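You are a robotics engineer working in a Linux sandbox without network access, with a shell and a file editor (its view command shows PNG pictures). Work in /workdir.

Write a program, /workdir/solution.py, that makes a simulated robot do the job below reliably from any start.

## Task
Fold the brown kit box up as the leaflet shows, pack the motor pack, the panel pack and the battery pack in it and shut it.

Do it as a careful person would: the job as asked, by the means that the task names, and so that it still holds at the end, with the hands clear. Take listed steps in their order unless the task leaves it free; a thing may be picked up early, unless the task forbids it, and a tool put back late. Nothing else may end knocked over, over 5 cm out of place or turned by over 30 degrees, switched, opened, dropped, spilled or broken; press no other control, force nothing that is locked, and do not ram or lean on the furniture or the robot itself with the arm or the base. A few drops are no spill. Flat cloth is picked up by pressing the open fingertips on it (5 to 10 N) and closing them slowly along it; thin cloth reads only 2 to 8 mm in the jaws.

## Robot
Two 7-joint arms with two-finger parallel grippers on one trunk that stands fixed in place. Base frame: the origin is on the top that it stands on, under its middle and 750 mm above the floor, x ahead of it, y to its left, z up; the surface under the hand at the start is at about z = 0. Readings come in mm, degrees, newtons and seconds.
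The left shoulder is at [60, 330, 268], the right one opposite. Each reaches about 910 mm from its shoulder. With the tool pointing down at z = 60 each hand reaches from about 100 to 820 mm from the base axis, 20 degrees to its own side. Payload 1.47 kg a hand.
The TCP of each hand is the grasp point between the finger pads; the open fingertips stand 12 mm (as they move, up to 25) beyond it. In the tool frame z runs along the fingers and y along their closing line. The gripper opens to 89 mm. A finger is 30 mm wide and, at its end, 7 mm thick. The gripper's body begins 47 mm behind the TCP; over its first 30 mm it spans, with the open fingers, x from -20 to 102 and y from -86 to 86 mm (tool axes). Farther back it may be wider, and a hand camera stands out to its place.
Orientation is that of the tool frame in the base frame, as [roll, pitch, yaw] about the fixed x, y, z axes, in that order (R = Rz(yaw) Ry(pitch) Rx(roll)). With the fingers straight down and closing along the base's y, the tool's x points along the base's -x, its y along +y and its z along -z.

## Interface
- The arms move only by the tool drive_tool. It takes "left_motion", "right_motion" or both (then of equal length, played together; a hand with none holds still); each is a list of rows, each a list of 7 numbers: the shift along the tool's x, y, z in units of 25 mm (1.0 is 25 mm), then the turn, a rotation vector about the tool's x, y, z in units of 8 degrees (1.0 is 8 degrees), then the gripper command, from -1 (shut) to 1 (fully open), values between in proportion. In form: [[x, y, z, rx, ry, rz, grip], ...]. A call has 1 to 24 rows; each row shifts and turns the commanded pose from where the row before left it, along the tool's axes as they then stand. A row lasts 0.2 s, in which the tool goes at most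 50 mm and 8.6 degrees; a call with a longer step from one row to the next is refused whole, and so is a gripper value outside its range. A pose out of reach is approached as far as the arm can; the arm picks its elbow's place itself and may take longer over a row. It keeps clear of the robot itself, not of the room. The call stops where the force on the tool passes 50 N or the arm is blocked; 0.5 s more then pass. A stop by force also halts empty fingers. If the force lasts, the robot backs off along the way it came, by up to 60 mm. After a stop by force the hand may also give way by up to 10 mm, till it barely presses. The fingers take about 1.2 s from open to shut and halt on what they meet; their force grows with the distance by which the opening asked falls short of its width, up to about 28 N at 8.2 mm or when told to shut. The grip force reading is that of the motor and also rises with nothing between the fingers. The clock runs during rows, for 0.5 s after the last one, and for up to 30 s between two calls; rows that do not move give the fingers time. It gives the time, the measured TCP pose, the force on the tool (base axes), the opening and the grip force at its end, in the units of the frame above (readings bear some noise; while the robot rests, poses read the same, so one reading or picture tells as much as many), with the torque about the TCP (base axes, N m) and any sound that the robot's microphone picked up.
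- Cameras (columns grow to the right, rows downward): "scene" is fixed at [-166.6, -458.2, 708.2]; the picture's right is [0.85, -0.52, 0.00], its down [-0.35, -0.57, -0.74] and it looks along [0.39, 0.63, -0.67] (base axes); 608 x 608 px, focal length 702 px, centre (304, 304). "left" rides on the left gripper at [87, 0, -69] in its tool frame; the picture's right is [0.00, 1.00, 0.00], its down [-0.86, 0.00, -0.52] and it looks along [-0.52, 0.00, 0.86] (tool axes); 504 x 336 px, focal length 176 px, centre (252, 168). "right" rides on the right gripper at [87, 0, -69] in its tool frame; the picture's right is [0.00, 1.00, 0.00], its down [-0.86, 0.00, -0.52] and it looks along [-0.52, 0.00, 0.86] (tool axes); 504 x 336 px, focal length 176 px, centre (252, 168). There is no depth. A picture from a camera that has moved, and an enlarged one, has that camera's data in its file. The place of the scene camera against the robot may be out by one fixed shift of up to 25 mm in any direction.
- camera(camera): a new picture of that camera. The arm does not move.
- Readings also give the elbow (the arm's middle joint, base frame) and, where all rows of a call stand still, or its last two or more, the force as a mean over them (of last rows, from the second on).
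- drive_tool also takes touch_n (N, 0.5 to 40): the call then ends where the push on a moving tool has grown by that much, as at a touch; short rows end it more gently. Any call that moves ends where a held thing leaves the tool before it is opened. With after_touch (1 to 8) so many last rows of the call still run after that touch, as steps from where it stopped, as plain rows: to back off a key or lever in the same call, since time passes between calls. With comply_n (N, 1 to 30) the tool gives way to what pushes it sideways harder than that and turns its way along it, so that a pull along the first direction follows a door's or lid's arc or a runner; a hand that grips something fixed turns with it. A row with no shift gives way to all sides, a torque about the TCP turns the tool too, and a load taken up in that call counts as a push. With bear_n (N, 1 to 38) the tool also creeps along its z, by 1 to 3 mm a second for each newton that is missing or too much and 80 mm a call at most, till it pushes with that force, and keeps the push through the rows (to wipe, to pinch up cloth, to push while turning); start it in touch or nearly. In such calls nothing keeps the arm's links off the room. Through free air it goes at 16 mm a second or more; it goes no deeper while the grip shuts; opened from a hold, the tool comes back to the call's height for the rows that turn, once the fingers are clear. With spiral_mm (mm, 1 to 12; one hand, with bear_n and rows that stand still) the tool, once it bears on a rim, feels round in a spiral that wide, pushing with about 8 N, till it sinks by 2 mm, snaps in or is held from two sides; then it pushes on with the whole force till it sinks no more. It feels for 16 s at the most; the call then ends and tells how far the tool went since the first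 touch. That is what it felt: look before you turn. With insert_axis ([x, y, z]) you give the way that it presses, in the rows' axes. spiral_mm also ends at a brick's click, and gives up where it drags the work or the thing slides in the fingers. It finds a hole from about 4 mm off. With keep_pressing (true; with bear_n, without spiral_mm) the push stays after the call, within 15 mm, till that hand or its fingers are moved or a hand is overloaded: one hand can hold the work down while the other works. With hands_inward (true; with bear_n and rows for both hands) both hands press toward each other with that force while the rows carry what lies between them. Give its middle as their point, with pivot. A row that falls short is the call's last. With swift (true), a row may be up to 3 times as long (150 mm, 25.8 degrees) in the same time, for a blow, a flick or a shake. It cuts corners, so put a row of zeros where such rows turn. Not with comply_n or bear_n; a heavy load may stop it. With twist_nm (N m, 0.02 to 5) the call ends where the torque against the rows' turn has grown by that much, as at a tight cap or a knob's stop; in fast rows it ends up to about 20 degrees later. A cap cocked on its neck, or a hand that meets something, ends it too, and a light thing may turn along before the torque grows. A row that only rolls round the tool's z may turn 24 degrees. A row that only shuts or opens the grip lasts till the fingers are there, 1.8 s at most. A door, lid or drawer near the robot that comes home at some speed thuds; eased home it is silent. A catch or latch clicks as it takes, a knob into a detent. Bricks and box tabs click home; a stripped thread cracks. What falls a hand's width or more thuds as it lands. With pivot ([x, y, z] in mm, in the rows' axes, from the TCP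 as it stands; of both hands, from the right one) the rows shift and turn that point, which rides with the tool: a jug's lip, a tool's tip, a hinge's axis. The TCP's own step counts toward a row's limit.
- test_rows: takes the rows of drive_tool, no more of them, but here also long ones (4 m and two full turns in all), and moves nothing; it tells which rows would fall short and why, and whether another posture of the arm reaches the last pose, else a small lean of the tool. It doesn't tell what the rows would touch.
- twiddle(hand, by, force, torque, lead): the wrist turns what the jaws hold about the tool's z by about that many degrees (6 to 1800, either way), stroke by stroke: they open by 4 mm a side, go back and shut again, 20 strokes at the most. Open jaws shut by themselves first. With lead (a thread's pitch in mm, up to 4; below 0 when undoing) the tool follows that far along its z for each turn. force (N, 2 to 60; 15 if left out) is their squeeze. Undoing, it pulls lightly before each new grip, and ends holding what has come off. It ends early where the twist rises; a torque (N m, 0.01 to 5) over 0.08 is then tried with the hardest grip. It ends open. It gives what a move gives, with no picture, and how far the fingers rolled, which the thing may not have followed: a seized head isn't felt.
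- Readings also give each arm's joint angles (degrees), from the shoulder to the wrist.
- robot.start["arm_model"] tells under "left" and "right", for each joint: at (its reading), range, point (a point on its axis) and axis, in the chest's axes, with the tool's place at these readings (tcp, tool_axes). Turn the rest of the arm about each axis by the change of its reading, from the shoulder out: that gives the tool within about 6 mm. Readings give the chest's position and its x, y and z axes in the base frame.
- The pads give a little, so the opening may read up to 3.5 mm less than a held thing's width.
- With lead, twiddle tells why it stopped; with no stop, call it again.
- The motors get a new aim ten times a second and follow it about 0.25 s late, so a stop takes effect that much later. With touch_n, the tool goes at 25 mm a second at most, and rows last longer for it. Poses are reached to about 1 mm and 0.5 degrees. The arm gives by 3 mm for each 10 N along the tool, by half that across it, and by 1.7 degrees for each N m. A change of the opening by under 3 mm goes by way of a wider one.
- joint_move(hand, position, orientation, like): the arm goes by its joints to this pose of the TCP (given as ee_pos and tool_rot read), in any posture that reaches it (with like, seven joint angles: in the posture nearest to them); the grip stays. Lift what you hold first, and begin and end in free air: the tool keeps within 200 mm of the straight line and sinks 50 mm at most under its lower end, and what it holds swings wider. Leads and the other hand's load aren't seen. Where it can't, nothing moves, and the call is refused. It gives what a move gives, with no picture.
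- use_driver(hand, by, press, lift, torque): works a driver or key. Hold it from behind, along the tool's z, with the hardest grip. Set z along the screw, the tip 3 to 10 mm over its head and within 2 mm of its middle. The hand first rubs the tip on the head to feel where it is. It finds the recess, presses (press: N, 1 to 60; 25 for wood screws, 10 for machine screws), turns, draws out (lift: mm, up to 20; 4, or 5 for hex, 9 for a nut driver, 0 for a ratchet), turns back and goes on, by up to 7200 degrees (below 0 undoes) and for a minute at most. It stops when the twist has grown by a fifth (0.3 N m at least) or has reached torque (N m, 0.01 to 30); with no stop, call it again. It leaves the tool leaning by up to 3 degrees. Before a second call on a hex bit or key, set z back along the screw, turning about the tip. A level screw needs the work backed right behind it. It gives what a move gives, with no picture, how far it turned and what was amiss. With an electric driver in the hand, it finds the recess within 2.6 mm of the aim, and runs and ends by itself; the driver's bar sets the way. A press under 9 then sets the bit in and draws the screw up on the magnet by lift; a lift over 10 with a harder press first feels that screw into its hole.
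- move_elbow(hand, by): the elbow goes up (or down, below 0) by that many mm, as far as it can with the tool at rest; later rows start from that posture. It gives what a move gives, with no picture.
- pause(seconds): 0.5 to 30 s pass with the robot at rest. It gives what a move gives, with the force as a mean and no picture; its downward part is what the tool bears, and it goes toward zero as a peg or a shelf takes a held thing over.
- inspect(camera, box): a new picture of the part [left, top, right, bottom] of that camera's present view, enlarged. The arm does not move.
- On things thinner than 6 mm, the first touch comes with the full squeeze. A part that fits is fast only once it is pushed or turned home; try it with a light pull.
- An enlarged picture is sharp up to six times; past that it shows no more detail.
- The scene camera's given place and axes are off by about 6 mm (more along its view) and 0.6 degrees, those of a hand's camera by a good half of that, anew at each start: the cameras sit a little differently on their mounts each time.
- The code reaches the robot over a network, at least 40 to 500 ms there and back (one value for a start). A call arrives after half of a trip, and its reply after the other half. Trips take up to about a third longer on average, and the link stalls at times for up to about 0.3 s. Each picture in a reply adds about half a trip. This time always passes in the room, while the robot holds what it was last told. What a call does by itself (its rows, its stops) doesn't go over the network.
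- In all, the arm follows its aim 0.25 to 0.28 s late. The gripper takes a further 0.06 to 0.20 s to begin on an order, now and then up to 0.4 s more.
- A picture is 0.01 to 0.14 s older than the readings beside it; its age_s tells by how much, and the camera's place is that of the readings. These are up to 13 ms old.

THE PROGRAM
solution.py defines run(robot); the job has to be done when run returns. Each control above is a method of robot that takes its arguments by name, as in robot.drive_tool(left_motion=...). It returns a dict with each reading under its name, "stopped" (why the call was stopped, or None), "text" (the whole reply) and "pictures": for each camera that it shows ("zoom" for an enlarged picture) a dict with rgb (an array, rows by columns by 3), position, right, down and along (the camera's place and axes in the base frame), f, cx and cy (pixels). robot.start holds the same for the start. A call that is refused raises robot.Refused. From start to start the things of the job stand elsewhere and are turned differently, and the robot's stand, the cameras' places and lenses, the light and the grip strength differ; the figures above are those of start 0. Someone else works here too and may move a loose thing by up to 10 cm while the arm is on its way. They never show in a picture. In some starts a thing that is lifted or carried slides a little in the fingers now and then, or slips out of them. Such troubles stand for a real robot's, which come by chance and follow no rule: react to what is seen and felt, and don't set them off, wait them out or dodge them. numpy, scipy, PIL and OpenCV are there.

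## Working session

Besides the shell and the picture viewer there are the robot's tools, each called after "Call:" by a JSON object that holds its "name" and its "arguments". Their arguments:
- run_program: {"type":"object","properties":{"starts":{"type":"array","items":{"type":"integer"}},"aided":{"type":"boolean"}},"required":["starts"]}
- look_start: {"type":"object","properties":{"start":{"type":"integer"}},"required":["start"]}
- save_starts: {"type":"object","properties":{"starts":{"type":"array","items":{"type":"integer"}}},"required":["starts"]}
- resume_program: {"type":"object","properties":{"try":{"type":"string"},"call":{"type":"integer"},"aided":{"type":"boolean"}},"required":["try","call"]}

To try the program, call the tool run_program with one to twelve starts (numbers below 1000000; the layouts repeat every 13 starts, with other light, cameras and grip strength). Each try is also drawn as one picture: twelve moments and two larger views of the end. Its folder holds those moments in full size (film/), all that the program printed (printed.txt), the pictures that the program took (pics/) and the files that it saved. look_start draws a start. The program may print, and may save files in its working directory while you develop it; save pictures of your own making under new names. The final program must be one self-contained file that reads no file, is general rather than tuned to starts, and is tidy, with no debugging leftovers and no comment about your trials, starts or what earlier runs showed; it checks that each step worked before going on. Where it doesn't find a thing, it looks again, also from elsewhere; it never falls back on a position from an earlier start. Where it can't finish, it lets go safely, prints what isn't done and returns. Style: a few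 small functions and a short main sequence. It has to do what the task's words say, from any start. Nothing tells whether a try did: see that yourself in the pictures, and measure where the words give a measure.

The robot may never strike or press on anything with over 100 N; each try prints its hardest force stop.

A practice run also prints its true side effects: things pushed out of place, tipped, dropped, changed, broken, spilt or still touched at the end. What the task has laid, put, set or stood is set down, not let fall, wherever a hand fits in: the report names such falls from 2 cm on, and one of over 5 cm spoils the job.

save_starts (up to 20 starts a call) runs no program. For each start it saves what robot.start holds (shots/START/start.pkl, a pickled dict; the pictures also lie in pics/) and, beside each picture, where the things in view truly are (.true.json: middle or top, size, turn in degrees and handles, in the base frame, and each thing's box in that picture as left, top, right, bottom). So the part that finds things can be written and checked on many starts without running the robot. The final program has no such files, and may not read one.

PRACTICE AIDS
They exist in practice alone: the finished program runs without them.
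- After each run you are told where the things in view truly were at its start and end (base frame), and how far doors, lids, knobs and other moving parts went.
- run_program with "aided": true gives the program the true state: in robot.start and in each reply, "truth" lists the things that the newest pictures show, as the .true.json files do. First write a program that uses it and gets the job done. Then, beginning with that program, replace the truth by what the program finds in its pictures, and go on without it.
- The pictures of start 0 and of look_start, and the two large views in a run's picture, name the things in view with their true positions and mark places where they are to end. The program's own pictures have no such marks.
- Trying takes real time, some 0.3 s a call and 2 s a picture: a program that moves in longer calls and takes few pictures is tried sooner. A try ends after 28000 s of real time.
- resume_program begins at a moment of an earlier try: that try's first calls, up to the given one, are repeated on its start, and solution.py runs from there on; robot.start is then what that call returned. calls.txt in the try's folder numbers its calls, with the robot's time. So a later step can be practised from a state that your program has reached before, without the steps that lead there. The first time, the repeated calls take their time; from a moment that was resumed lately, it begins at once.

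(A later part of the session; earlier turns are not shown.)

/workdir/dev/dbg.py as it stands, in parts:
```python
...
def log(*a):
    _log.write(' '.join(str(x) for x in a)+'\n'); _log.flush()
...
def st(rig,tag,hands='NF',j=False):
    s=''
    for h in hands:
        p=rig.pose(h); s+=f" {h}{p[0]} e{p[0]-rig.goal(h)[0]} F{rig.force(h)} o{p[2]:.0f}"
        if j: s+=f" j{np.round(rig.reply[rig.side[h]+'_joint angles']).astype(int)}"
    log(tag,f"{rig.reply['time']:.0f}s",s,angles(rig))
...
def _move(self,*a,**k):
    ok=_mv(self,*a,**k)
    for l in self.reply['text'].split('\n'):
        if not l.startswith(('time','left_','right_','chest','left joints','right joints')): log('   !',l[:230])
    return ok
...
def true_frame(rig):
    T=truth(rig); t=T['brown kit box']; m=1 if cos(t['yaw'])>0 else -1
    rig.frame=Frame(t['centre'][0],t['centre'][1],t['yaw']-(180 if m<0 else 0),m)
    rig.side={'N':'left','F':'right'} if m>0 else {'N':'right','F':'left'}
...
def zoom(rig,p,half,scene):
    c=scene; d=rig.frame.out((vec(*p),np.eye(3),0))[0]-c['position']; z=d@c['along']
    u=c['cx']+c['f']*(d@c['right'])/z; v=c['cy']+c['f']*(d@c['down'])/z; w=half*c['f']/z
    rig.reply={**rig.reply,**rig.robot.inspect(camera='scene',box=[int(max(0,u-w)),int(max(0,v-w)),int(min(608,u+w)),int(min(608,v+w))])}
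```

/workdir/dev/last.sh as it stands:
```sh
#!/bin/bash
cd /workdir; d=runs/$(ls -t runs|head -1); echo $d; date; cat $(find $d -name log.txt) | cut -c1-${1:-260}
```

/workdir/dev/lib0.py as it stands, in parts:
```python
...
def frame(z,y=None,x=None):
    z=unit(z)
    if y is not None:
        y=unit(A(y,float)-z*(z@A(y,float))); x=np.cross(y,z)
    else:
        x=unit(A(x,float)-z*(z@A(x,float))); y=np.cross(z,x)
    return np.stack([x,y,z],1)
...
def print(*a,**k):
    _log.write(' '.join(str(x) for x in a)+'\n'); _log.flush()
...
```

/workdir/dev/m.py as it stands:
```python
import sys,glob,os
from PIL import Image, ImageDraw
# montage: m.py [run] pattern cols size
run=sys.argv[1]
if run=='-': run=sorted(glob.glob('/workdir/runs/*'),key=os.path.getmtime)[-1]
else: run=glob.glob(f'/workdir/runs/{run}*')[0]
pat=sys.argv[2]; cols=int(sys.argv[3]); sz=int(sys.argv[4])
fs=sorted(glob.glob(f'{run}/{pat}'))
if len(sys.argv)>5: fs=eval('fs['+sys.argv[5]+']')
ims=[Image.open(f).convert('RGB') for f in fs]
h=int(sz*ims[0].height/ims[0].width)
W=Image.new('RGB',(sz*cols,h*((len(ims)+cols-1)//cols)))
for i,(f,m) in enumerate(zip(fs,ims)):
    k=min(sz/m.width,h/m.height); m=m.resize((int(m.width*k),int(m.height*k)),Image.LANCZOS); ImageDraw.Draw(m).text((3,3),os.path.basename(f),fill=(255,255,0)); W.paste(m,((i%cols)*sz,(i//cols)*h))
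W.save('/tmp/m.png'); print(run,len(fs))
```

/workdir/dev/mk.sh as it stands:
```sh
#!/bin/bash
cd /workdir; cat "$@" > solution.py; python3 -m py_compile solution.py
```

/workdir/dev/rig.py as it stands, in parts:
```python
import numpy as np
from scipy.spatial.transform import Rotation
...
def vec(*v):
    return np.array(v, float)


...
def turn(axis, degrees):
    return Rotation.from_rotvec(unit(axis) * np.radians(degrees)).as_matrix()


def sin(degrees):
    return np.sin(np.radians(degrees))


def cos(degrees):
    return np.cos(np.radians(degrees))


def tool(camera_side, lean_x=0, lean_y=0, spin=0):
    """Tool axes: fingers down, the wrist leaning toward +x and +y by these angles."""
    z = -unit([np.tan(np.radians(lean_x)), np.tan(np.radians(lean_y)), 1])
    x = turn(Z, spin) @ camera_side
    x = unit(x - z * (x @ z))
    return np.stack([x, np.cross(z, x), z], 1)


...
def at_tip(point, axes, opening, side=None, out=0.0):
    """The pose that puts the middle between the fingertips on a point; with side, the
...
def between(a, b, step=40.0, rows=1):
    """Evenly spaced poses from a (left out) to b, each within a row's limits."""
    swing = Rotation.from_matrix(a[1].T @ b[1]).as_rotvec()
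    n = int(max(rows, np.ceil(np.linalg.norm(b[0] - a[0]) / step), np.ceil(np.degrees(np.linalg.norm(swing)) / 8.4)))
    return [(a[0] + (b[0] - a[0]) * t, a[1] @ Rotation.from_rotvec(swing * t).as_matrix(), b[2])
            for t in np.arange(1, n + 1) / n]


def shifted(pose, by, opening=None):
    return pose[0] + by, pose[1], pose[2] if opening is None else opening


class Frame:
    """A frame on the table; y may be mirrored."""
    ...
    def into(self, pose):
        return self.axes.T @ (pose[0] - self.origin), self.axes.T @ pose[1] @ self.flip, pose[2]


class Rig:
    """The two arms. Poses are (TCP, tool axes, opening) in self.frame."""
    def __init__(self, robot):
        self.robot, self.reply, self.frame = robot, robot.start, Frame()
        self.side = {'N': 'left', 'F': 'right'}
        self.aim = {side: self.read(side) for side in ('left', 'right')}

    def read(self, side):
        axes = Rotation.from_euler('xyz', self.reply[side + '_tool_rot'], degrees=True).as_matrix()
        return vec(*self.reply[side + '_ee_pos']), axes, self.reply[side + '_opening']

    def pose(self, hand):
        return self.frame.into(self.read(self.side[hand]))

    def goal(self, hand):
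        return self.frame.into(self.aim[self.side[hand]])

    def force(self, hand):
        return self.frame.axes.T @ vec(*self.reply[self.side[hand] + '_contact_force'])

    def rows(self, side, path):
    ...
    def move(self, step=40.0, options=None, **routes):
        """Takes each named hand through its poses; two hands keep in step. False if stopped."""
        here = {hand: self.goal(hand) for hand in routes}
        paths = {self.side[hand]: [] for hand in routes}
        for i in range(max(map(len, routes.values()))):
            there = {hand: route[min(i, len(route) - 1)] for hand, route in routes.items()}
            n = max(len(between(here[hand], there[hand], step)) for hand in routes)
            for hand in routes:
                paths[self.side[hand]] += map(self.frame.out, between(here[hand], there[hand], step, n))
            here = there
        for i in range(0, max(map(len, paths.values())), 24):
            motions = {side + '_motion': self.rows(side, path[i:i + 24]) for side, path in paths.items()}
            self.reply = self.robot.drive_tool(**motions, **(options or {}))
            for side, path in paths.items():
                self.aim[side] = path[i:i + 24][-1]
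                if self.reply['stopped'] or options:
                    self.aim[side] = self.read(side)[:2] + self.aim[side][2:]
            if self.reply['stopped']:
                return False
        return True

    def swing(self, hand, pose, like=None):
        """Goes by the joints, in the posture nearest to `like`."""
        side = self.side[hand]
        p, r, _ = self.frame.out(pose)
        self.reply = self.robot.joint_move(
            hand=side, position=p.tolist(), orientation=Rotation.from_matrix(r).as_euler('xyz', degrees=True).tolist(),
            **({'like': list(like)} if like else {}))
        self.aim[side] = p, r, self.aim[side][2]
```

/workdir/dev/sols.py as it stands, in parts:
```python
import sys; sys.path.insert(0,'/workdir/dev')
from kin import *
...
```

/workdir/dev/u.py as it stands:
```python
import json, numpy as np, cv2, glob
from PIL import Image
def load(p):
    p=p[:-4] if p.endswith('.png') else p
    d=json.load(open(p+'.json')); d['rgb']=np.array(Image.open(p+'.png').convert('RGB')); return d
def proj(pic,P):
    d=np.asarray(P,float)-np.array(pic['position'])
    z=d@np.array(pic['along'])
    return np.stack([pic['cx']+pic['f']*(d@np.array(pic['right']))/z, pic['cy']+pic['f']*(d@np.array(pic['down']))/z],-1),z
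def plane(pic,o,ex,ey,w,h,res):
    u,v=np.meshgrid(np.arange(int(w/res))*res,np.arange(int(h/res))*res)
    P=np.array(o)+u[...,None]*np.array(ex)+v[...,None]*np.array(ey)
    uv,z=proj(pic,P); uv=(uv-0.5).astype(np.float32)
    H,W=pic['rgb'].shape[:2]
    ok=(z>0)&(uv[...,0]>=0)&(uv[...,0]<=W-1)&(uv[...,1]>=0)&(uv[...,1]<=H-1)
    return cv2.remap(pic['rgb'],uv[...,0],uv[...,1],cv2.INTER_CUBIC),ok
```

```bash
cd /workdir && cat > dev/place.py <<'EOF'
def place(rig,to,hand='F'):
    """closed-loop drag using truth; to: (x,y,yaw) in mirrored world"""
    for k in range(6):
        true_frame(rig); m=rig.frame.mirror
        new=Frame(to[0],to[1]*m,to[2]*m,m)
        d=rig.frame.axes.T@(new.origin-rig.frame.origin); dyaw=(new.yaw-rig.frame.yaw)*m
        log('place',d,dyaw)
        if np.hypot(*d[:2])<5 and abs(dyaw)<1.1: break
        if abs(dyaw)>1.1: at,axes,gain,g2=(120,0),tool(Y),1.5,0.0
        else: at,axes,gain,g2=(0,30),tool(Y),0,1.3
        grab=at_tip(vec(*at,3),axes,20)
        rig.move(**{hand:[shifted(grab,Z*40),shifted(grab,Z*1)]})
        rig.move(options=dict(bear_n=8),**{hand:[rig.goal(hand)]*3})
        here=rig.pose(hand)
        ends=[(turn(Z,dyaw*gain*t)@here[0]+d*g2*t,turn(Z,dyaw*t)@here[1],20) for t in np.arange(1,9)/8]
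        rig.move(step=20,options=dict(bear_n=8),**{hand:ends}); st(rig,'dragged',hand)
        rig.move(**{hand:[shifted(rig.pose(hand),Z*60)]})
    true_frame(rig)
hi=lambda p,h: shifted(p,Z*h)
EOF
cat > dev/s1.py <<'EOF'
def side_pose(s,th,over=0,depth=0,y=-45,lean=5,op=45):
    r=48.7-over
    p=vec(s*(96.3+r*cos(th)+1.5*sin(th)),y,r*sin(th)+1.5-1.5*cos(th)-depth)
    return at_tip(p,tool(Y,s*lean),op,s*X)
def both(rig,f,items,**k):
    return rig.move(N=[f(-1,*np.atleast_1d(i)) for i in items],F=[f(1,*np.atleast_1d(i)) for i in items],**k)
def run(robot):
    rig=Rig(robot); true_frame(rig); scene=robot.start['pictures']['scene']
    st(rig,'start',j=1)
    rig.move(F=[at_tip(vec(60,0,200),tool(Y),20)])
    place(rig,(155,150,0))
    op=45
    n0,f0=side_pose(-1,0,-8),side_pose(1,0,-8)
    rig.move(F=[hi(f0,100)])
    rig.move(N=[hi(rig.goal('N'),0)[:2]+(op,)])
    rig.swing('N',hi(n0,170),[118,-55,-14,166,-17,71,-154])
    rig.move(N=[hi(n0,30),n0],F=[hi(f0,30),f0]); st(rig,'down',j=1)
    both(rig,side_pose,[(0,o,0.3) for o in (-4,0,2,4,6,7,7)]); st(rig,'squeezed')
    for seg in ([(3,7),(6,7),(10,7)],[(15,6.5),(20,6)],[(25,5),(30,4.5),(35,4)],[(40,4),(45,4)]):
        both(rig,side_pose,seg); zoom(rig,(0,0,30),220,scene); st(rig,f'th {seg[-1]}')
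    both(rig,side_pose,[(42,0),(35,-5),(25,-10),(10,-10),(1,-5)]); zoom(rig,(0,0,30),220,scene); st(rig,'released')
    for seg in ([(29,0,22),(30,3,22),(35,3.5,22)],[(42,3.5,22),(50,3.5,22)],[(60,3,22),(70,3,22)],[(80,3,22),(88,3,22)]):
        both(rig,side_pose,seg); zoom(rig,(0,0,30),220,scene); st(rig,f'th {seg[-1]}')
    def pinch(s,op): return at_tip(vec(s*(98.5-op/2 if op>4 else 96.3),-45,18),tool(Y),op)
    both(rig,pinch,[45,35,25,15,8,0,0,0,0]); zoom(rig,(0,0,30),220,scene); st(rig,'pinched',j=1)
    rig.reply={**rig.reply,**robot.pause(seconds=2)}; st(rig,'rest')
    rig.move(N=[hi(rig.goal('N'),25)],F=[hi(rig.goal('F'),25)])
    rig.reply={**rig.reply,**robot.pause(seconds=2)}; st(rig,'lifted'); zoom(rig,(0,0,30),220,scene); st(rig,'lifted')
    rig.move(N=[hi(rig.goal('N'),-25)],F=[hi(rig.goal('F'),-25)]); st(rig,'down')
EOF
dev/mk.sh dev/rig.py dev/dbg.py dev/place.py dev/s1.py
```

```text
(no output)
```

Call:
{"name": "run_program", "arguments": {"starts": [3], "aided": true}}

```text
start 3: the program ran to its end; ended at 71 s after 55 calls; force stops 3, the hardest at 50 N; side effects: kit box right side is still touched; kit box left side is still touched; kit box left back ear is still touched; picture: runs/013_start3/film.png
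truly, at the start (base frame, mm): brown kit box middle [174.0, 145.0, 2.0], turned -12.0 degrees; motor pack middle [197.0, -169.0, 22.0], turned -63.0 degrees; brown kit box inside top [174.0, 147.0, 3.0], turned -12.0 degrees; panel pack middle [270.0, -140.0, 17.0], turned -72.0 degrees; battery pack middle [342.0, -111.0, 18.0], turned -60.0 degrees; box leaflet middle [473.0, 211.0, 133.0], turned -81.0 degrees; brown kit box right back ear middle [312.0, 213.0, 2.0], turned to 0.0 degrees (shut 90.0, open 0.0); brown kit box right side middle [292.0, 120.0, 2.0], turned to 0.0 degrees (shut 90.0, open 0.0); brown kit box right lid wing middle [321.0, 307.0, 2.0], turned to 0.0 degrees (shut 90.0, open 0.0); pack board middle [270.0, -140.0, 4.0], turned -68.0 degrees; brown kit box right front ear middle [272.0, 25.0, 2.0], turned to -0.0 degrees (shut 90.0, open 0.0); brown kit box back wall middle [194.0, 239.0, 2.0], turned to -0.0 degrees (shut 90.0, open 0.0); brown kit box lid middle [213.0, 327.0, 2.0], turned to 0.0 degrees (shut 90.0, open 0.0); brown kit box lid flap middle [231.0, 411.0, 2.0], turned to 0.0 degrees (shut 90.0, open 0.0); brown kit box front wall middle [154.0, 52.0, 2.0], turned to -0.0 degrees (shut 90.0, open 0.0); brown kit box wall top middle [148.0, 25.0, 2.0], turned to -0.0 degrees (shut 90.0, open 0.0)
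truly, at the end (base frame, mm): brown kit box middle [157.0, 159.0, 1.0], turned 0.0 degrees; brown kit box inside top [157.0, 161.0, 3.0], turned 0.0 degrees; panel pack middle [270.0, -140.0, 17.0], turned -72.0 degrees; battery pack middle [342.0, -111.0, 18.0], turned -60.0 degrees; brown kit box left front ear middle [61.0, 63.0, 26.0], turned to 0.9 degrees (shut 90.0, open 0.0); brown kit box left side middle [61.0, 160.0, 26.0], turned to 91.7 degrees (shut 90.0, open 0.0); brown kit box right front ear middle [264.0, 61.0, 23.0], turned to 0.7 degrees (shut 90.0, open 0.0); brown kit box right side middle [265.0, 159.0, 23.0], turned to 61.6 degrees (shut 90.0, open 0.0); brown kit box front wall middle [157.0, 64.0, 2.0], turned to 1.3 degrees (shut 90.0, open 0.0); brown kit box wall top middle [157.0, 36.0, 3.0], turned to -0.0 degrees (shut 90.0, open 0.0); brown kit box left back ear middle [42.0, 246.0, 26.0], turned to -49.4 degrees (shut 90.0, open 0.0); brown kit box inner wall middle [156.0, 9.0, 3.0], turned to -0.0 degrees (shut 90.0, open 0.0); brown kit box right back ear middle [265.0, 254.0, 23.0], turned to 0.7 degrees (shut 90.0, open 0.0); brown kit box back wall middle [158.0, 255.0, 2.0], turned to 0.1 degrees (shut 90.0, open 0.0); box leaflet middle [473.0, 211.0, 133.0], turned -81.0 degrees; brown kit box right lid wing middle [269.0, 348.0, 2.0], turned to 1.0 degrees (shut 90.0, open 0.0)
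truly, parts that move: brown kit box right back ear turns from 90 (shut) to 0 (open) degrees: 0 at the start, 0 to 1.4 on the way, 0.7 at the end; brown kit box right side turns from 90 (shut) to 0 (open) degrees: 0 at the start, 0 to 88.6 on the way, 61.6 at the end; brown kit box right lid wing turns from 90 (shut) to 0 (open) degrees: 0 at the start, 0 to 1 on the way, 1 at the end; brown kit box right front ear turns from 90 (shut) to 0 (open) degrees: -0 at the start, -0 to 1.4 on the way, 0.7 at the end; brown kit box back wall turns from 90 (shut) to 0 (open) degrees: -0 at the start, -0.8 to 1.7 on the way, 0.1 at the end; brown kit box lid turns from 90 (shut) to 0 (open) degrees: 0 at the start, -0.1 to 0 on the way, 0 at the end; brown kit box lid flap turns from 90 (shut) to 0 (open) degrees: 0 at the start, 0 to 0 on the way, 0 at the end; brown kit box front wall turns from 90 (shut) to 0 (open) degrees: -0 at the start, -0 to 1.3 on the way, 1.3 at the end
```

```bash
cd /workdir && dev/last.sh; python3 dev/m.py - 'pics/*zoom.png' 4 400
```

```text
runs/013_start3
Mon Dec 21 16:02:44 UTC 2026
start 0s  N[235.7  92.3 283.3] e[0. 0. 0.] F[ 0.6 -0.3 -0.6] o89 j[  39  -18  -15  125   -5   72 -154] F[ 320.5 -225.4  290.4] e[0. 0. 0.] F[0.3 0.3 0.6] o89 j[  83  -18  -50  118  -14   74 -142]  box[0 0 2] 0 t0
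place [-19.6   0.9   0. ] 12.0
dragged 8s  F[116.5  35.7  28.2] e[0. 0. 0.] F[ 0.9 -3.6  7.1] o20  box[-2 19  2] 6 t0
   ! right hand out of reach, approached as far as the arm can: row 2 (row 2: the arm would meet the other arm; short by 6.0 mm and 0.0 degrees)
place [-19.4 -16.1   0. ] 6.0
   ! stops so far: 1, the hardest at 50 N
   ! stopped in row 2 (right hand): the force on the tool passed its limit at 50 N (the readings are from after the stop); the commanded pose is now the measured one
   ! stops so far: 1, the hardest at 50 N
   ! stops so far: 1, the hardest at 50 N
dragged 14s  F[116.6  18.   28.2] e[0. 0. 0.] F[ 0.3 -2.7  8.7] o20  box[ 0 12  2] 3 t0
   ! right hand out of reach, approached as far as the arm can: row 2 (row 2: the arm would meet the other arm; short by 15.0 mm and 0.0 degrees)
   ! stops so far: 1, the hardest at 50 N
place [-20.6 -27.1   0. ] 3.0
   ! stops so far: 2, the hardest at 50 N
   ! stopped in row 2 (right hand): the force on the tool passed its limit at 50 N (the readings are from after the stop); the commanded pose is now the measured one
   ! stops so far: 2, the hardest at 50 N
   ! stops so far: 2, the hardest at 50 N
dragged 20s  F[120.8  11.2  28.1] e[0. 0. 0.] F[ 0.8 -3.4  7.7] o20  box[0 5 2] 1 t0
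   ! right hand out of reach, approached as far as the arm can: row 2 (row 2: the arm would meet the other arm; short by 17.0 mm and 0.0 degrees)
   ! stops so far: 2, the hardest at 50 N
place [-20.9 -31.7   0. ] 2.0
   ! stops so far: 2, the hardest at 50 N
   ! stops so far: 2, the hardest at 50 N
   ! stops so far: 2, the hardest at 50 N
dragged 25s  F[122.3   5.6  28. ] e[0. 0. 0.] F[-0.3 -3.5  9.4] o20  box[2 4 2] 0 t0
   ! right hand out of reach, approached as far as the arm can: row 2 (row 2: the arm would meet the other arm; short by 19.0 mm and 0.0 degrees)
   ! stops so far: 2, the hardest at 50 N
place [-22.8 -35.8   0. ] 2.0
   ! stops so far: 2, the hardest at 50 N
   ! stops so far: 2, the hardest at 50 N
   ! stopped in row 3 (right hand): the held thing left the tool; the commanded pose is now the measured one
   ! stops so far: 2, the hardest at 50 N
dragged 31s  F[122.1  10.2  28. ] e[0. 0. 0.] F[ 0.4 -2.7  6.9] o20  box[3 8 2] 1 t0
   ! right hand out of reach, approached as far as the arm can: row 2 (row 2: the arm would meet the other arm; short by 19.0 mm and 0.0 degrees)
   ! stops so far: 2, the hardest at 50 N
place [-26.2 -43.5   0. ] 1.0
   ! stops so far: 3, the hardest at 50 N
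   ! stopped in row 5 (right hand): the force on the tool passed its limit at 50 N (the readings are from after the stop); the commanded pose is now the measured one
   ! stops so far: 3, the hardest at 50 N
   ! stops so far: 3, the hardest at 50 N
dragged 37s  F[-34.8 -22.1  28.1] e[0. 0. 0.] F[1.7 3.2 8. ] o20  box[-19 -39   2] 0 t0
   ! stops so far: 3, the hardest at 50 N
   ! stops so far: 3, the hardest at 50 N
   ! stops so far: 3, the hardest at 50 N
   ! stops so far: 3, the hardest at 50 N
down 47s  N[-135.2  -45.8   26. ] e[-2.6 -0.8  0.7] F[0.9 1.1 0.9] o45 j[ 118  -21  -23  176  -30   26 -148] F[135.3 -49.7  24.4] e[ 2.7 -4.7 -0.9] F[ 1.1 -3.9  8.7] o46 j[ 69  25  -9 121  12  38 -38]  box[0 0 2] 0 t0
   ! stops so far: 3, the hardest at 50 N
squeezed 49s  N[-120.1  -44.1   25.8] e[-2.5  0.9  0.8] F[-8.2  0.6 -0.6] o46 F[125.1 -48.2  25.3] e[ 7.4 -3.2  0.3] F[8.  0.4 6.9] o46  box[3 2 2] 0 t0
   ! stops so far: 3, the hardest at 50 N
th (10, 7) 50s  N[-119.9  -45.4   32.6] e[-2.7 -0.4  0. ] F[-10.5   0.4  -0.3] o47 F[124.5 -50.2  28.2] e[ 7.2 -5.2 -4.4] F[10.3 -0.1  0.1] o46  box[2 0 5] 0 t1
   ! stops so far: 3, the hardest at 50 N
th (20, 6) 51s  N[-119.6  -45.    39.6] e[-3.1  0.  -0.4] F[-12.    1.7  -1.2] o47 F[124.6 -49.6  36.2] e[ 8.  -4.6 -3.8] F[12.5 -0.6 -0.7] o47 ns=2 fs=2 box[ 3  0 12] 0 t1
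   ! stops so far: 3, the hardest at 50 N
th (35, 4) 52s  N[-116.4  -45.4   51.1] e[-3.  -0.4 -0.1] F[-12.3   0.9  -0.5] o47 F[121.7 -50.2  48.7] e[ 8.3 -5.2 -2.5] F[11.6 -1.  -0.8] o47 ns=31 fs=16 box[0 0 6] 0 t2
   ! stops so far: 3, the hardest at 50 N
th (45, 4) 54s  N[-111.2  -45.5   58.7] e[-2.6 -0.5  1.4] F[-9.9  0.8  3.6] o47 F[116.2 -49.7  53.6] e[ 7.6 -4.7 -3.7] F[11.  -0.3  0.3] o47 nfe=-3 ns=48 fs=14 box[-3  0  8] 0 t4
   ! stops so far: 3, the hardest at 50 N
released 56s  N[-130.   -46.4   26.1] e[-0.4 -1.4 -0.1] F[0.4 0.3 0.3] o45 F[131.8 -48.9  25.5] e[ 2.1 -3.9 -0.7] F[ 0.6 -3.4  7.3] o45 ns=20 fs=2 box[-7  1  2] 0 t0
   ! stops so far: 3, the hardest at 50 N
th (35, 3.5, 22) 57s  N[-116.7  -45.4   30.3] e[-2.9 -0.4  0.8] F[-11.8   0.8   5.2] o47 F[122.4 -50.6  26.3] e[ 8.6 -5.6 -3.2] F[12.2 -0.3 -0.3] o46 ns=25 fs=4 box[0 2 2] 0 t0
   ! stops so far: 3, the hardest at 50 N
th (50, 3.5, 22) 59s  N[-110.3  -45.9   41.1] e[-4.2 -0.9  2.6] F[-14.4   1.3   8.2] o48 F[119.  -50.8  37. ] e[12.9 -5.8 -1.5] F[17.8 -0.9  0.6] o48 ns=41 fs=16 box[-1  2  2] 0 t0
   ! stops so far: 3, the hardest at 50 N
th (70, 3, 22) 60s  N[-98.5 -45.6  50.1] e[-5.6 -0.6  2.9] F[-23.8  -0.8   8. ] o50 F[109.6 -49.8  51.5] e[16.6 -4.8  4.3] F[21.8 -6.4 11.3] o49 nbe=-8 nfe=-7 ns=59 fs=37 box[-2  2  2] 0 t0
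   ! stops so far: 3, the hardest at 50 N
th (88, 3, 22) 62s  N[-82.6 -45.6  55.1] e[-3.6 -0.6  4.7] F[-17.5   0.1  11.6] o49 F[ 97.4 -48.6  62.4] e[18.3 -3.6 12. ] F[ 21.8 -10.9  26.7] o50 nbe=-22 ns=80 fs=58 box[-1  3  1] 0 t0
   ! stops so far: 3, the hardest at 50 N
pinched 64s  N[-101.   -45.7   47.4] e[-4.7 -0.7  5. ] F[-18.9   3.2  16.7] o4 j[ 115  -33  -38  177  -33   35 -161] F[118.6 -46.3  58.5] e[22.3 -1.3 16.1] F[28.4 -6.5 28.8] o6 j[ 77  18 -13 125   3  36 -26] nbe=-46 ns=94 fs=49 box[-8  4  2] 1 t0
rest 67s  N[-101.1  -45.6   47.4] e[-4.8 -0.6  5. ] F[-20.    3.5  17.2] o4 F[118.5 -46.3  58.4] e[22.2 -1.3 16. ] F[28.3 -7.9 28.8] o6 nbe=-46 ns=94 fs=49 box[-8  4  2] 1 t0
   ! stops so far: 3, the hardest at 50 N
lifted 70s  N[-97.9 -43.8  67.2] e[-1.6  1.2 -0.2] F[-8.3  1.9  0.7] o3 F[ 98.9 -46.9  69.1] e[ 2.6 -1.9  1.7] F[ 3.7 -1.3 11.7] o3 bw=2 nbe=-50 ns=85 fs=89 box[-3  5 11] 0 t6
lifted 70s  N[-97.9 -43.8  67.2] e[-1.6  1.2 -0.2] F[-8.3  1.9  0.7] o3 F[ 98.9 -46.9  69.1] e[ 2.6 -1.9  1.7] F[ 3.7 -1.3 11.7] o3 bw=2 nbe=-50 ns=85 fs=89 box[-3  5 11] 0 t6
   ! stops so far: 3, the hardest at 50 N
down 71s  N[-98.7 -44.5  46.1] e[-2.4  0.5  3.7] F[-10.6   6.3  13.9] o3 F[114.3 -46.1  63.6] e[18.  -1.1 21.2] F[ 19.7 -13.4  42.4] o5 nbe=-49 ns=92 fs=62 box[-4  5  1] 1 t0
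/workdir/runs/013_start3 11
```

View /tmp/m.png

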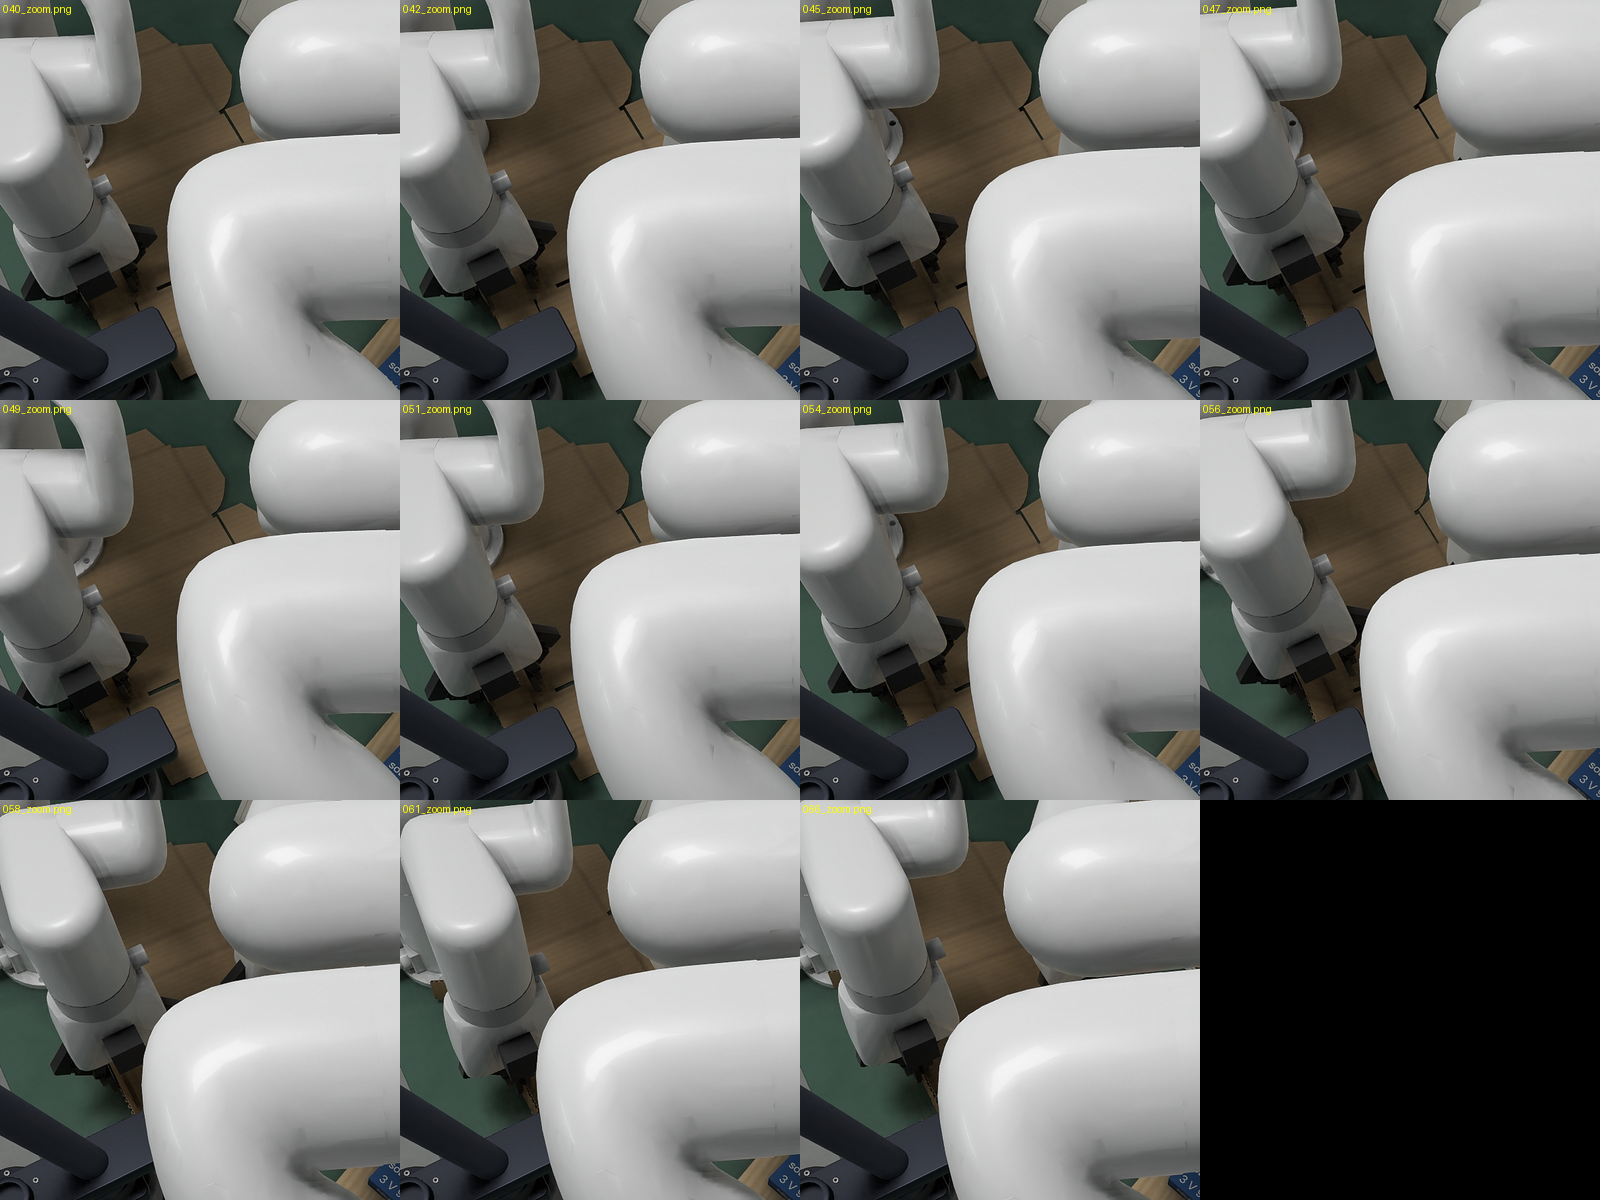

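```bash
cd /workdir
cat > dev/maps.py <<'EOF'
import sys; sys.path.insert(0,'/workdir/dev')
from u import *
import pickle
res=2.0; X0,X1,Y0,Y1=-300,700,-700,700
ims=[]
for n in range(13):
    pics=[load(f) for f in sorted(glob.glob(f'/workdir/shots/{n}/pics/*.png'))]
    T={}
    for f in glob.glob(f'/workdir/shots/{n}/pics/*.true.json'):
        for t in json.load(open(f))['things']: T[t['name']]=t
    m=1 if np.cos(np.radians(T['brown kit box']['yaw']))>0 else -1
    # image: up=+x, left=+y (canonical)
    out=np.zeros((int((X1-X0)/res),int((Y1-Y0)/res),3),np.uint8)
    for p in sorted(pics,key=lambda p:-p['f']):
        im,ok=plane(p,(X1,Y1*m,0),(0,-m,0),(-1,0,0),Y1-Y0,X1-X0,res)
        if p['f']<400: 
            ok&=out.sum(2)==0
        out[ok]=im[ok]
    px=lambda x,y:(int((Y1-y)/res),int((X1-x)/res))
    for k,c in (('brown kit box',(255,255,0)),('pack board',(255,128,0)),('box leaflet',(255,0,255)),('motor pack',(255,0,0)),('panel pack',(0,0,255)),('battery pack',(0,255,0))):
        if k not in T: continue
        t=T[k]; a=np.radians(t['yaw']); R=np.array([[np.cos(a),-np.sin(a)],[np.sin(a),np.cos(a)]])
        P=[R@(np.array(t['size'][:2])*s/2)+t['centre'][:2] for s in ((1,1),(1,-1),(-1,-1),(-1,1))]
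        cv2.polylines(out,[np.array([px(p[0],p[1]*m) for p in P])],True,c,2)
        if k in('pack board','box leaflet'): print(n,k,[(int(p[0]),int(p[1]*m)) for p in P])
    for c,r in (((0,0),50),((60,330),63),((60,-330),63)): cv2.circle(out,px(*c),int(r/res),(0,255,255),2)
    cv2.putText(out,str(n),(10,40),0,1.4,(255,255,255),3)
    ims.append(cv2.resize(out,None,fx=.7,fy=.7,interpolation=cv2.INTER_AREA))
ims+= [ims[0]*0]*3
Image.fromarray(np.vstack([np.hstack(ims[i:i+4]) for i in range(0,16,4)])).save('/tmp/maps.png')
EOF
python3 dev/maps.py
```

```text
0 pack board [(115, -170), (319, -43), (388, -153), (184, -280)]
0 box leaflet [(523, -19), (330, -26), (316, 393), (509, 400)]
1 pack board [(274, -140), (344, -369), (219, -407), (149, -178)]
1 box leaflet [(541, -258), (358, -198), (488, 200), (671, 140)]
2 pack board [(285, -521), (83, -651), (12, -542), (214, -412)]
2 box leaflet [(496, -419), (311, -366), (427, 37), (612, -15)]
3 pack board [(405, -155), (183, -245), (134, -124), (356, -34)]
3 box leaflet [(601, 18), (410, -11), (344, 403), (535, 433)]
4 pack board [(7, -465), (243, -419), (268, -546), (32, -592)]
4 box leaflet [(599, -346), (407, -366), (364, 50), (556, 70)]
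5 pack board [(5, -115), (244, -140), (230, -270), (-8, -245)]
5 box leaflet [(545, -82), (352, -89), (338, 330), (531, 337)]
6 pack board [(75, -704), (248, -537), (158, -443), (-14, -610)]
8 pack board [(123, -74), (136, -314), (266, -307), (253, -67)]
9 pack board [(14, -262), (254, -257), (251, -127), (11, -132)]
10 pack board [(240, -262), (215, -23), (85, -37), (110, -276)]
11 pack board [(294, -222), (55, -252), (39, -123), (278, -93)]
11 box leaflet [(557, -197), (365, -217), (322, 199), (514, 219)]
12 pack board [(236, -424), (446, -541), (383, -655), (173, -538)]
12 box leaflet [(585, -292), (399, -342), (290, 62), (476, 112)]
```

View /tmp/maps.png

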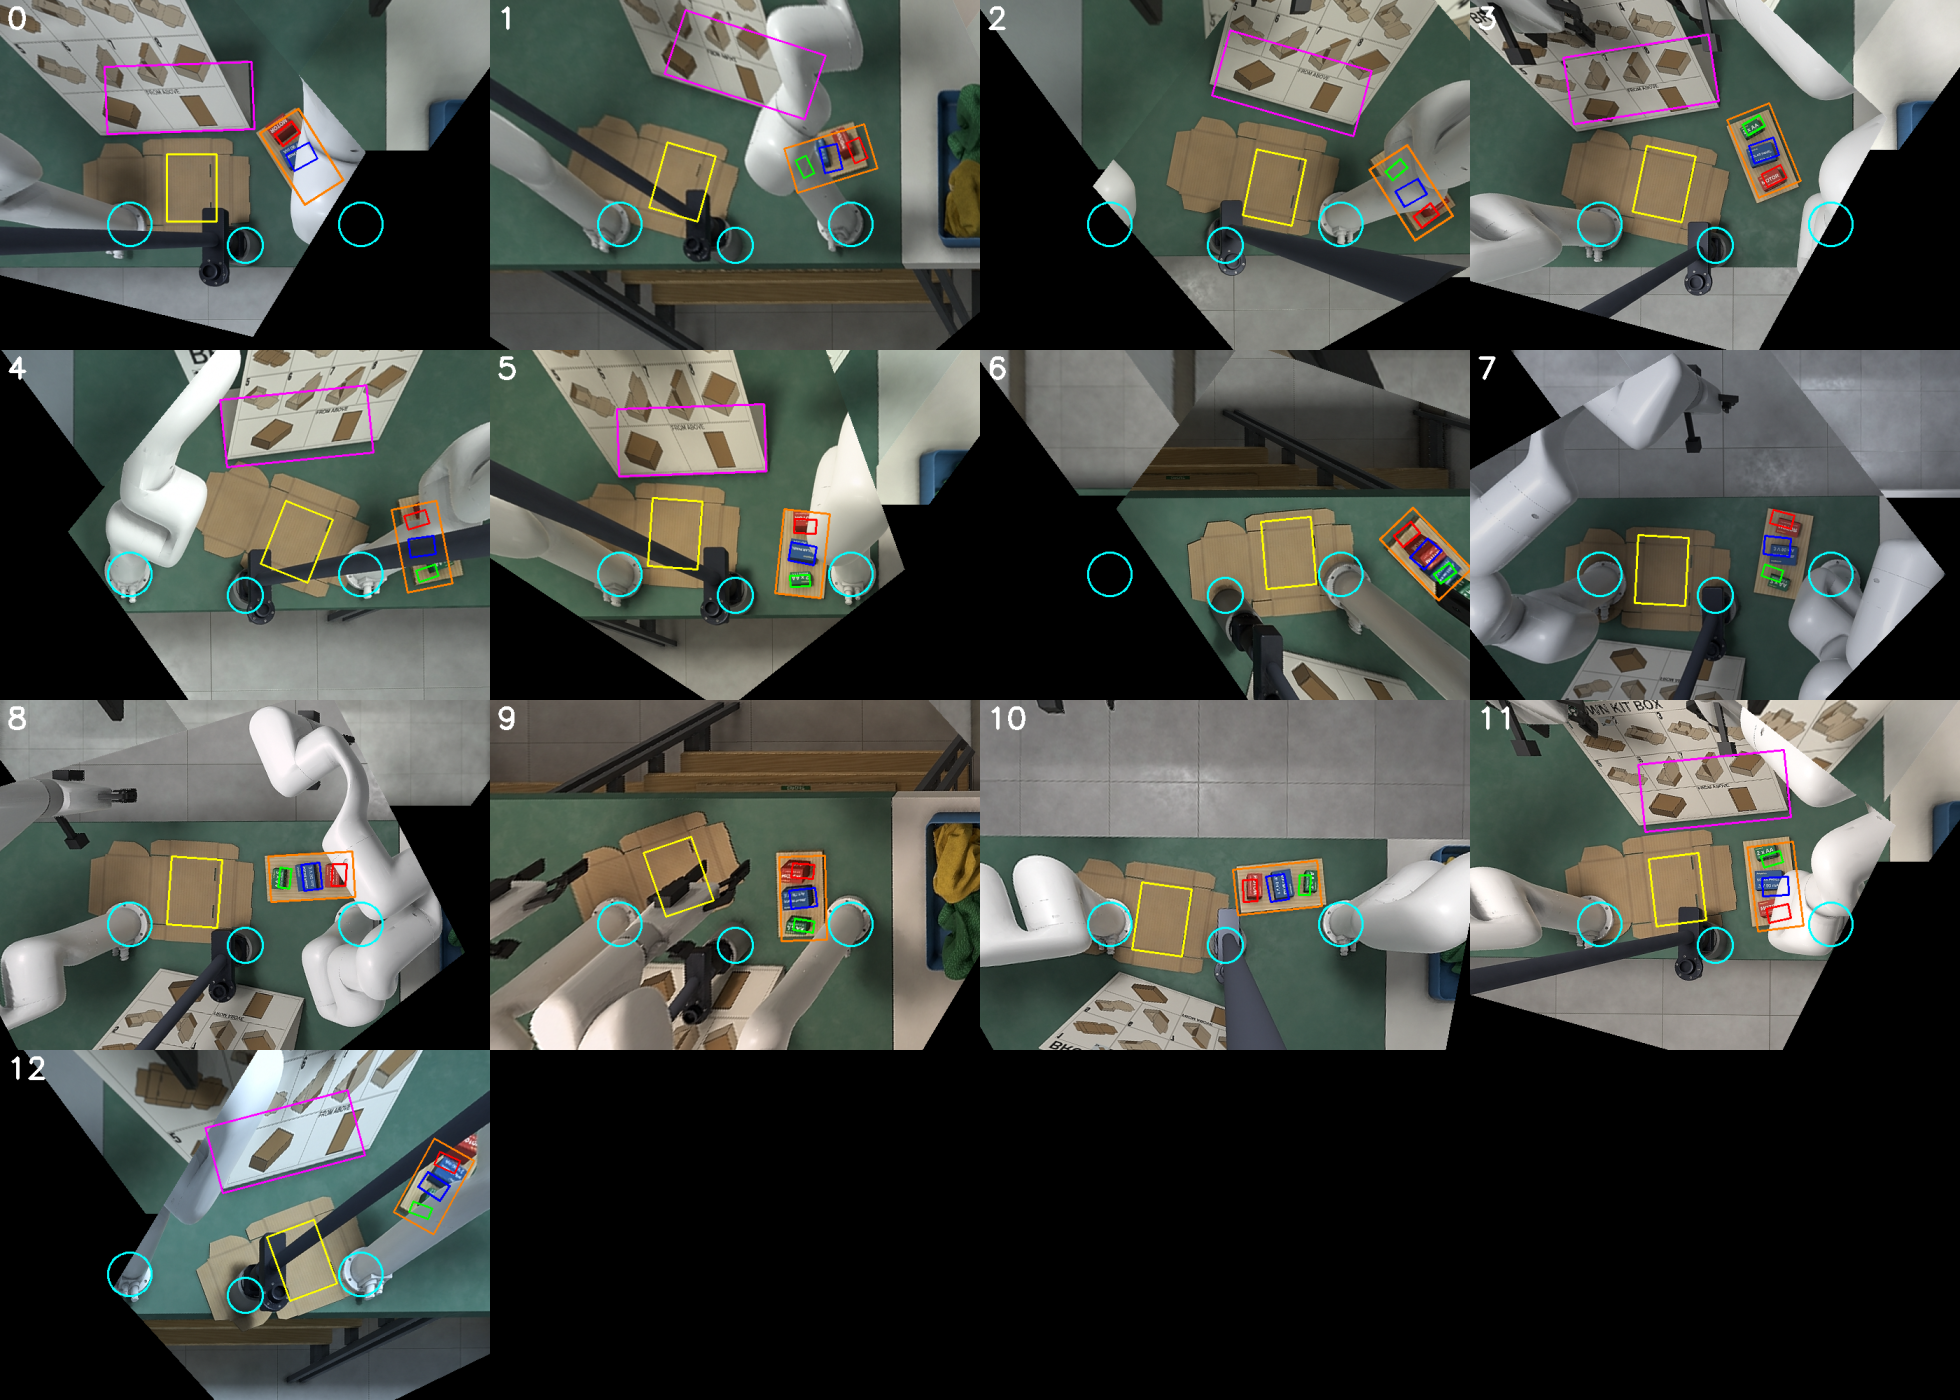

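```bash
cd /workdir
python3 - <<'EOF'
s=open('dev/rig.py').read()
a=s.index("        for i in range(0, max(map(len, paths.values())), 24):"); b=s.index("    def swing(")
s=s[:a]+'''        while any(paths.values()):
            motions = {side + '_motion': self.rows(side, path[:24]) for side, path in paths.items()}
            self.reply = self.robot.drive_tool(**motions, **(options or {}))
            stopped = self.reply['stopped']
            for side, path in paths.items():
                self.aim[side] = path[:24][-1]
                if stopped or options or np.linalg.norm(self.reply[side + '_contact_force']) < 2:
                    self.aim[side] = self.read(side)[:2] + self.aim[side][2:]
            if stopped and 'left the tool' in stopped and not self.carrying:
                row = int(re.search(r'row (\\d+)', stopped).group(1))
                paths = {side: between(self.aim[side], path[row - 1], rows=3) + path[row:] for side, path in paths.items()}
            elif stopped:
                return False
            else:
                paths = {side: path[24:] for side, path in paths.items()}
        return True

'''+s[b:]
s=s.replace("import numpy as np","import re\n\nimport numpy as np",1).replace("        self.side = {'N': 'left', 'F': 'right'}\n","        self.side, self.carrying = {'N': 'left', 'F': 'right'}, False\n",1)
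s=s.replace("        self.aim[side] = p, r, self.aim[side][2]","        self.aim[side] = self.read(side)[:2] + self.aim[side][2:]")
open('dev/rig.py','w').write(s)
s=open('dev/dbg.py').read()
s=s.replace("('time','left_','right_','chest',","('stops so','time','left_','right_','chest',")
open('dev/dbg.py','w').write(s)
EOF
cat > dev/place.py <<'EOF'
hi=lambda p,h: shifted(p,Z*h)
def bench(rig,pose):
    """a pose given in the mirrored base frame, in the present frame"""
    return rig.frame.into(Frame(0,0,0,rig.frame.mirror).out(pose))
def drag(rig,at,by,spin=0,hand='F'):
    grab=at_tip(vec(*at,3),tool(Y),0)
    rig.move(**{hand:[hi(grab,max(50,rig.goal(hand)[0][2]-grab[0][2])),hi(grab,6)]})
    rig.move(options=dict(bear_n=8),**{hand:[hi(grab,1)]*3})
    here=rig.pose(hand)
    rig.move(step=12,options=dict(bear_n=8),**{hand:[(here[0]+vec(*by[:2],0),turn(Z,spin)@here[1],0)]})
    rig.move(**{hand:[hi(rig.goal(hand),70)]})
def place(rig,to,hand='F',tol=3):
    """closed-loop drag using truth; to: (x,y,yaw) in mirrored world"""
    for k in range(8):
        true_frame(rig); m=rig.frame.mirror
        new=Frame(to[0],to[1]*m,to[2]*m,m)
        d=rig.frame.axes.T@(new.origin-rig.frame.origin); dyaw=(new.yaw-rig.frame.yaw)*m
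        log('place',d,dyaw,rig.reply['time'])
        if np.hypot(*d[:2])<tol and abs(dyaw)<1.1: break
        if abs(dyaw)>1.1: drag(rig,(50,-150),np.radians(dyaw)*vec(290,50,0),dyaw,hand)
        else: drag(rig,(0,30),d*1.1,0,hand)
    true_frame(rig)
EOF
cat > dev/fold.py <<'EOF'
def hold(rig,hand,at,axes=None,force=22):
    pose=at_tip(vec(*at,3),tool(Y) if axes is None else axes,0)
    rig.move(**{hand:[hi(pose,max(60,rig.goal(hand)[0][2]-pose[0][2])),hi(pose,6)]})
    rig.move(options=dict(bear_n=force,keep_pressing=True),**{hand:[hi(pose,1)]*6})
def let_go(rig,hand,up=100):
    rig.move(**{hand:[hi(rig.goal(hand),up)]})
def raise_panel(rig,hand,hinge,out,length,camera,first=40,last=90,depth=22,force=9,op=45,lean=5):
    """hinge: point on the crease; out: flat direction to the free edge"""
    axes=tool(camera,lean*out[0],lean*out[1])
    def at(angle,inward=0,down=0):
        edge=hinge+out*(length*cos(angle)+1.5*sin(angle)-inward)+Z*(length*sin(angle)-1.5*cos(angle)-down)
        return at_tip(edge,axes,op,out)
    start=at(0,-7)
    rig.move(**{hand:[hi(start,max(60,rig.goal(hand)[0][2]-start[0][2])),hi(start,8),hi(start,4)]})
    rig.move(options=dict(touch_n=2.5),**{hand:[hi(start,-2)]}); st(rig,'table',hand,1)
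    dz=rig.pose(hand)[0][2]-start[0][2]
    rig.move(options=dict(touch_n=4),**{hand:[at(0,6,-dz)]}); st(rig,'edge',hand)
    off=(at(0)[0]-rig.pose(hand)[0])@out; log('  dz %.1f off %.1f'%(dz,off)); over=0
    for k in range(5):
        have=rig.force(hand)@out
        if have>force-1: break
        over+=max(1,(force-have)/3)
        rig.move(**{hand:[at(0,off+over,-dz)]}); st(rig,f'over {over:.1f}',hand)
    rig.move(**{hand:[at(a,off+over,-dz) for a in np.linspace(0,first,11)[1:]]}); st(rig,'first',hand)
    rest=55*np.tanh((first-12)/55)
    rig.move(**{hand:[at(first,off-2),at(rest,off-3),at(rest-5,off-5),at(rest-5,off-5,min(depth,length*sin(rest-5)-2))]}); st(rig,'released',hand)
    rig.move(**{hand:[at(a,off+1.5,min(depth,length*sin(a)-2)) for a in np.linspace(rest,last,10)]}); st(rig,'up',hand,1)
    return off
def sweep_ear(rig,hand,s,e,axes,op=45,z=12):
    """s: side (+1 far), e: end (+1 back); the outer finger's edge nearest the hinge does it"""
    def at(x,y): return at_tip(vec(s*x,e*(y+15),z),axes,op,s*X)
    rig.move(step=15,**{hand:[at(99,100)]}); st(rig,'along',hand,1)
    rig.move(step=10,**{hand:[at(80,100),at(68,88)]}); st(rig,'ear half',hand)
    rig.move(step=10,**{hand:[at(62,68)]}); st(rig,'ear in',hand,1)
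    rig.move(step=15,**{hand:[at(62,90),hi(at(62,110),20),hi(at(62,110),80)]}); st(rig,'ear out',hand)
EOF
cat > dev/s2.py <<'EOF'
def run(robot):
    rig=Rig(robot); true_frame(rig); scene=robot.start['pictures']['scene']
    st(rig,'start',j=1)
    PARK=(vec(300,400,300),tool(X),0)
    rig.move(N=[bench(rig,PARK)],F=[bench(rig,(vec(250,-50,250),tool(Y),0))]); st(rig,'parked',j=1)
    place(rig,(130,142,7))
    rig.move(F=[at_tip(vec(150,-60,150),tool(Y),45)])
    rig.move(N=[bench(rig,(vec(220,170,250),tool(Y),0)),at_tip(vec(-50,-45,170),tool(Y),0)]); st(rig,'over',j=1)
    hold(rig,'N',(-50,-45)); st(rig,'hold',j=1)
    raise_panel(rig,'F',vec(96.3,0,1.5),X,48.7,Y)
    zoom(rig,(0,0,30),220,scene)
    sweep_ear(rig,'F',1,-1,tool(Y))
    zoom(rig,(0,0,30),220,scene); st(rig,'done')
    up=at_tip(vec(135,0,12),tool(Y),45,X)
    rig.move(F=[hi(up,80),up,shifted(up,-36*X)])
    sweep_ear(rig,'F',1,1,tool(Y))
    zoom(rig,(0,0,30),220,scene); st(rig,'done')
EOF
dev/mk.sh dev/rig.py dev/dbg.py dev/place.py dev/fold.py dev/s2.py
```

```text
(no output)
```

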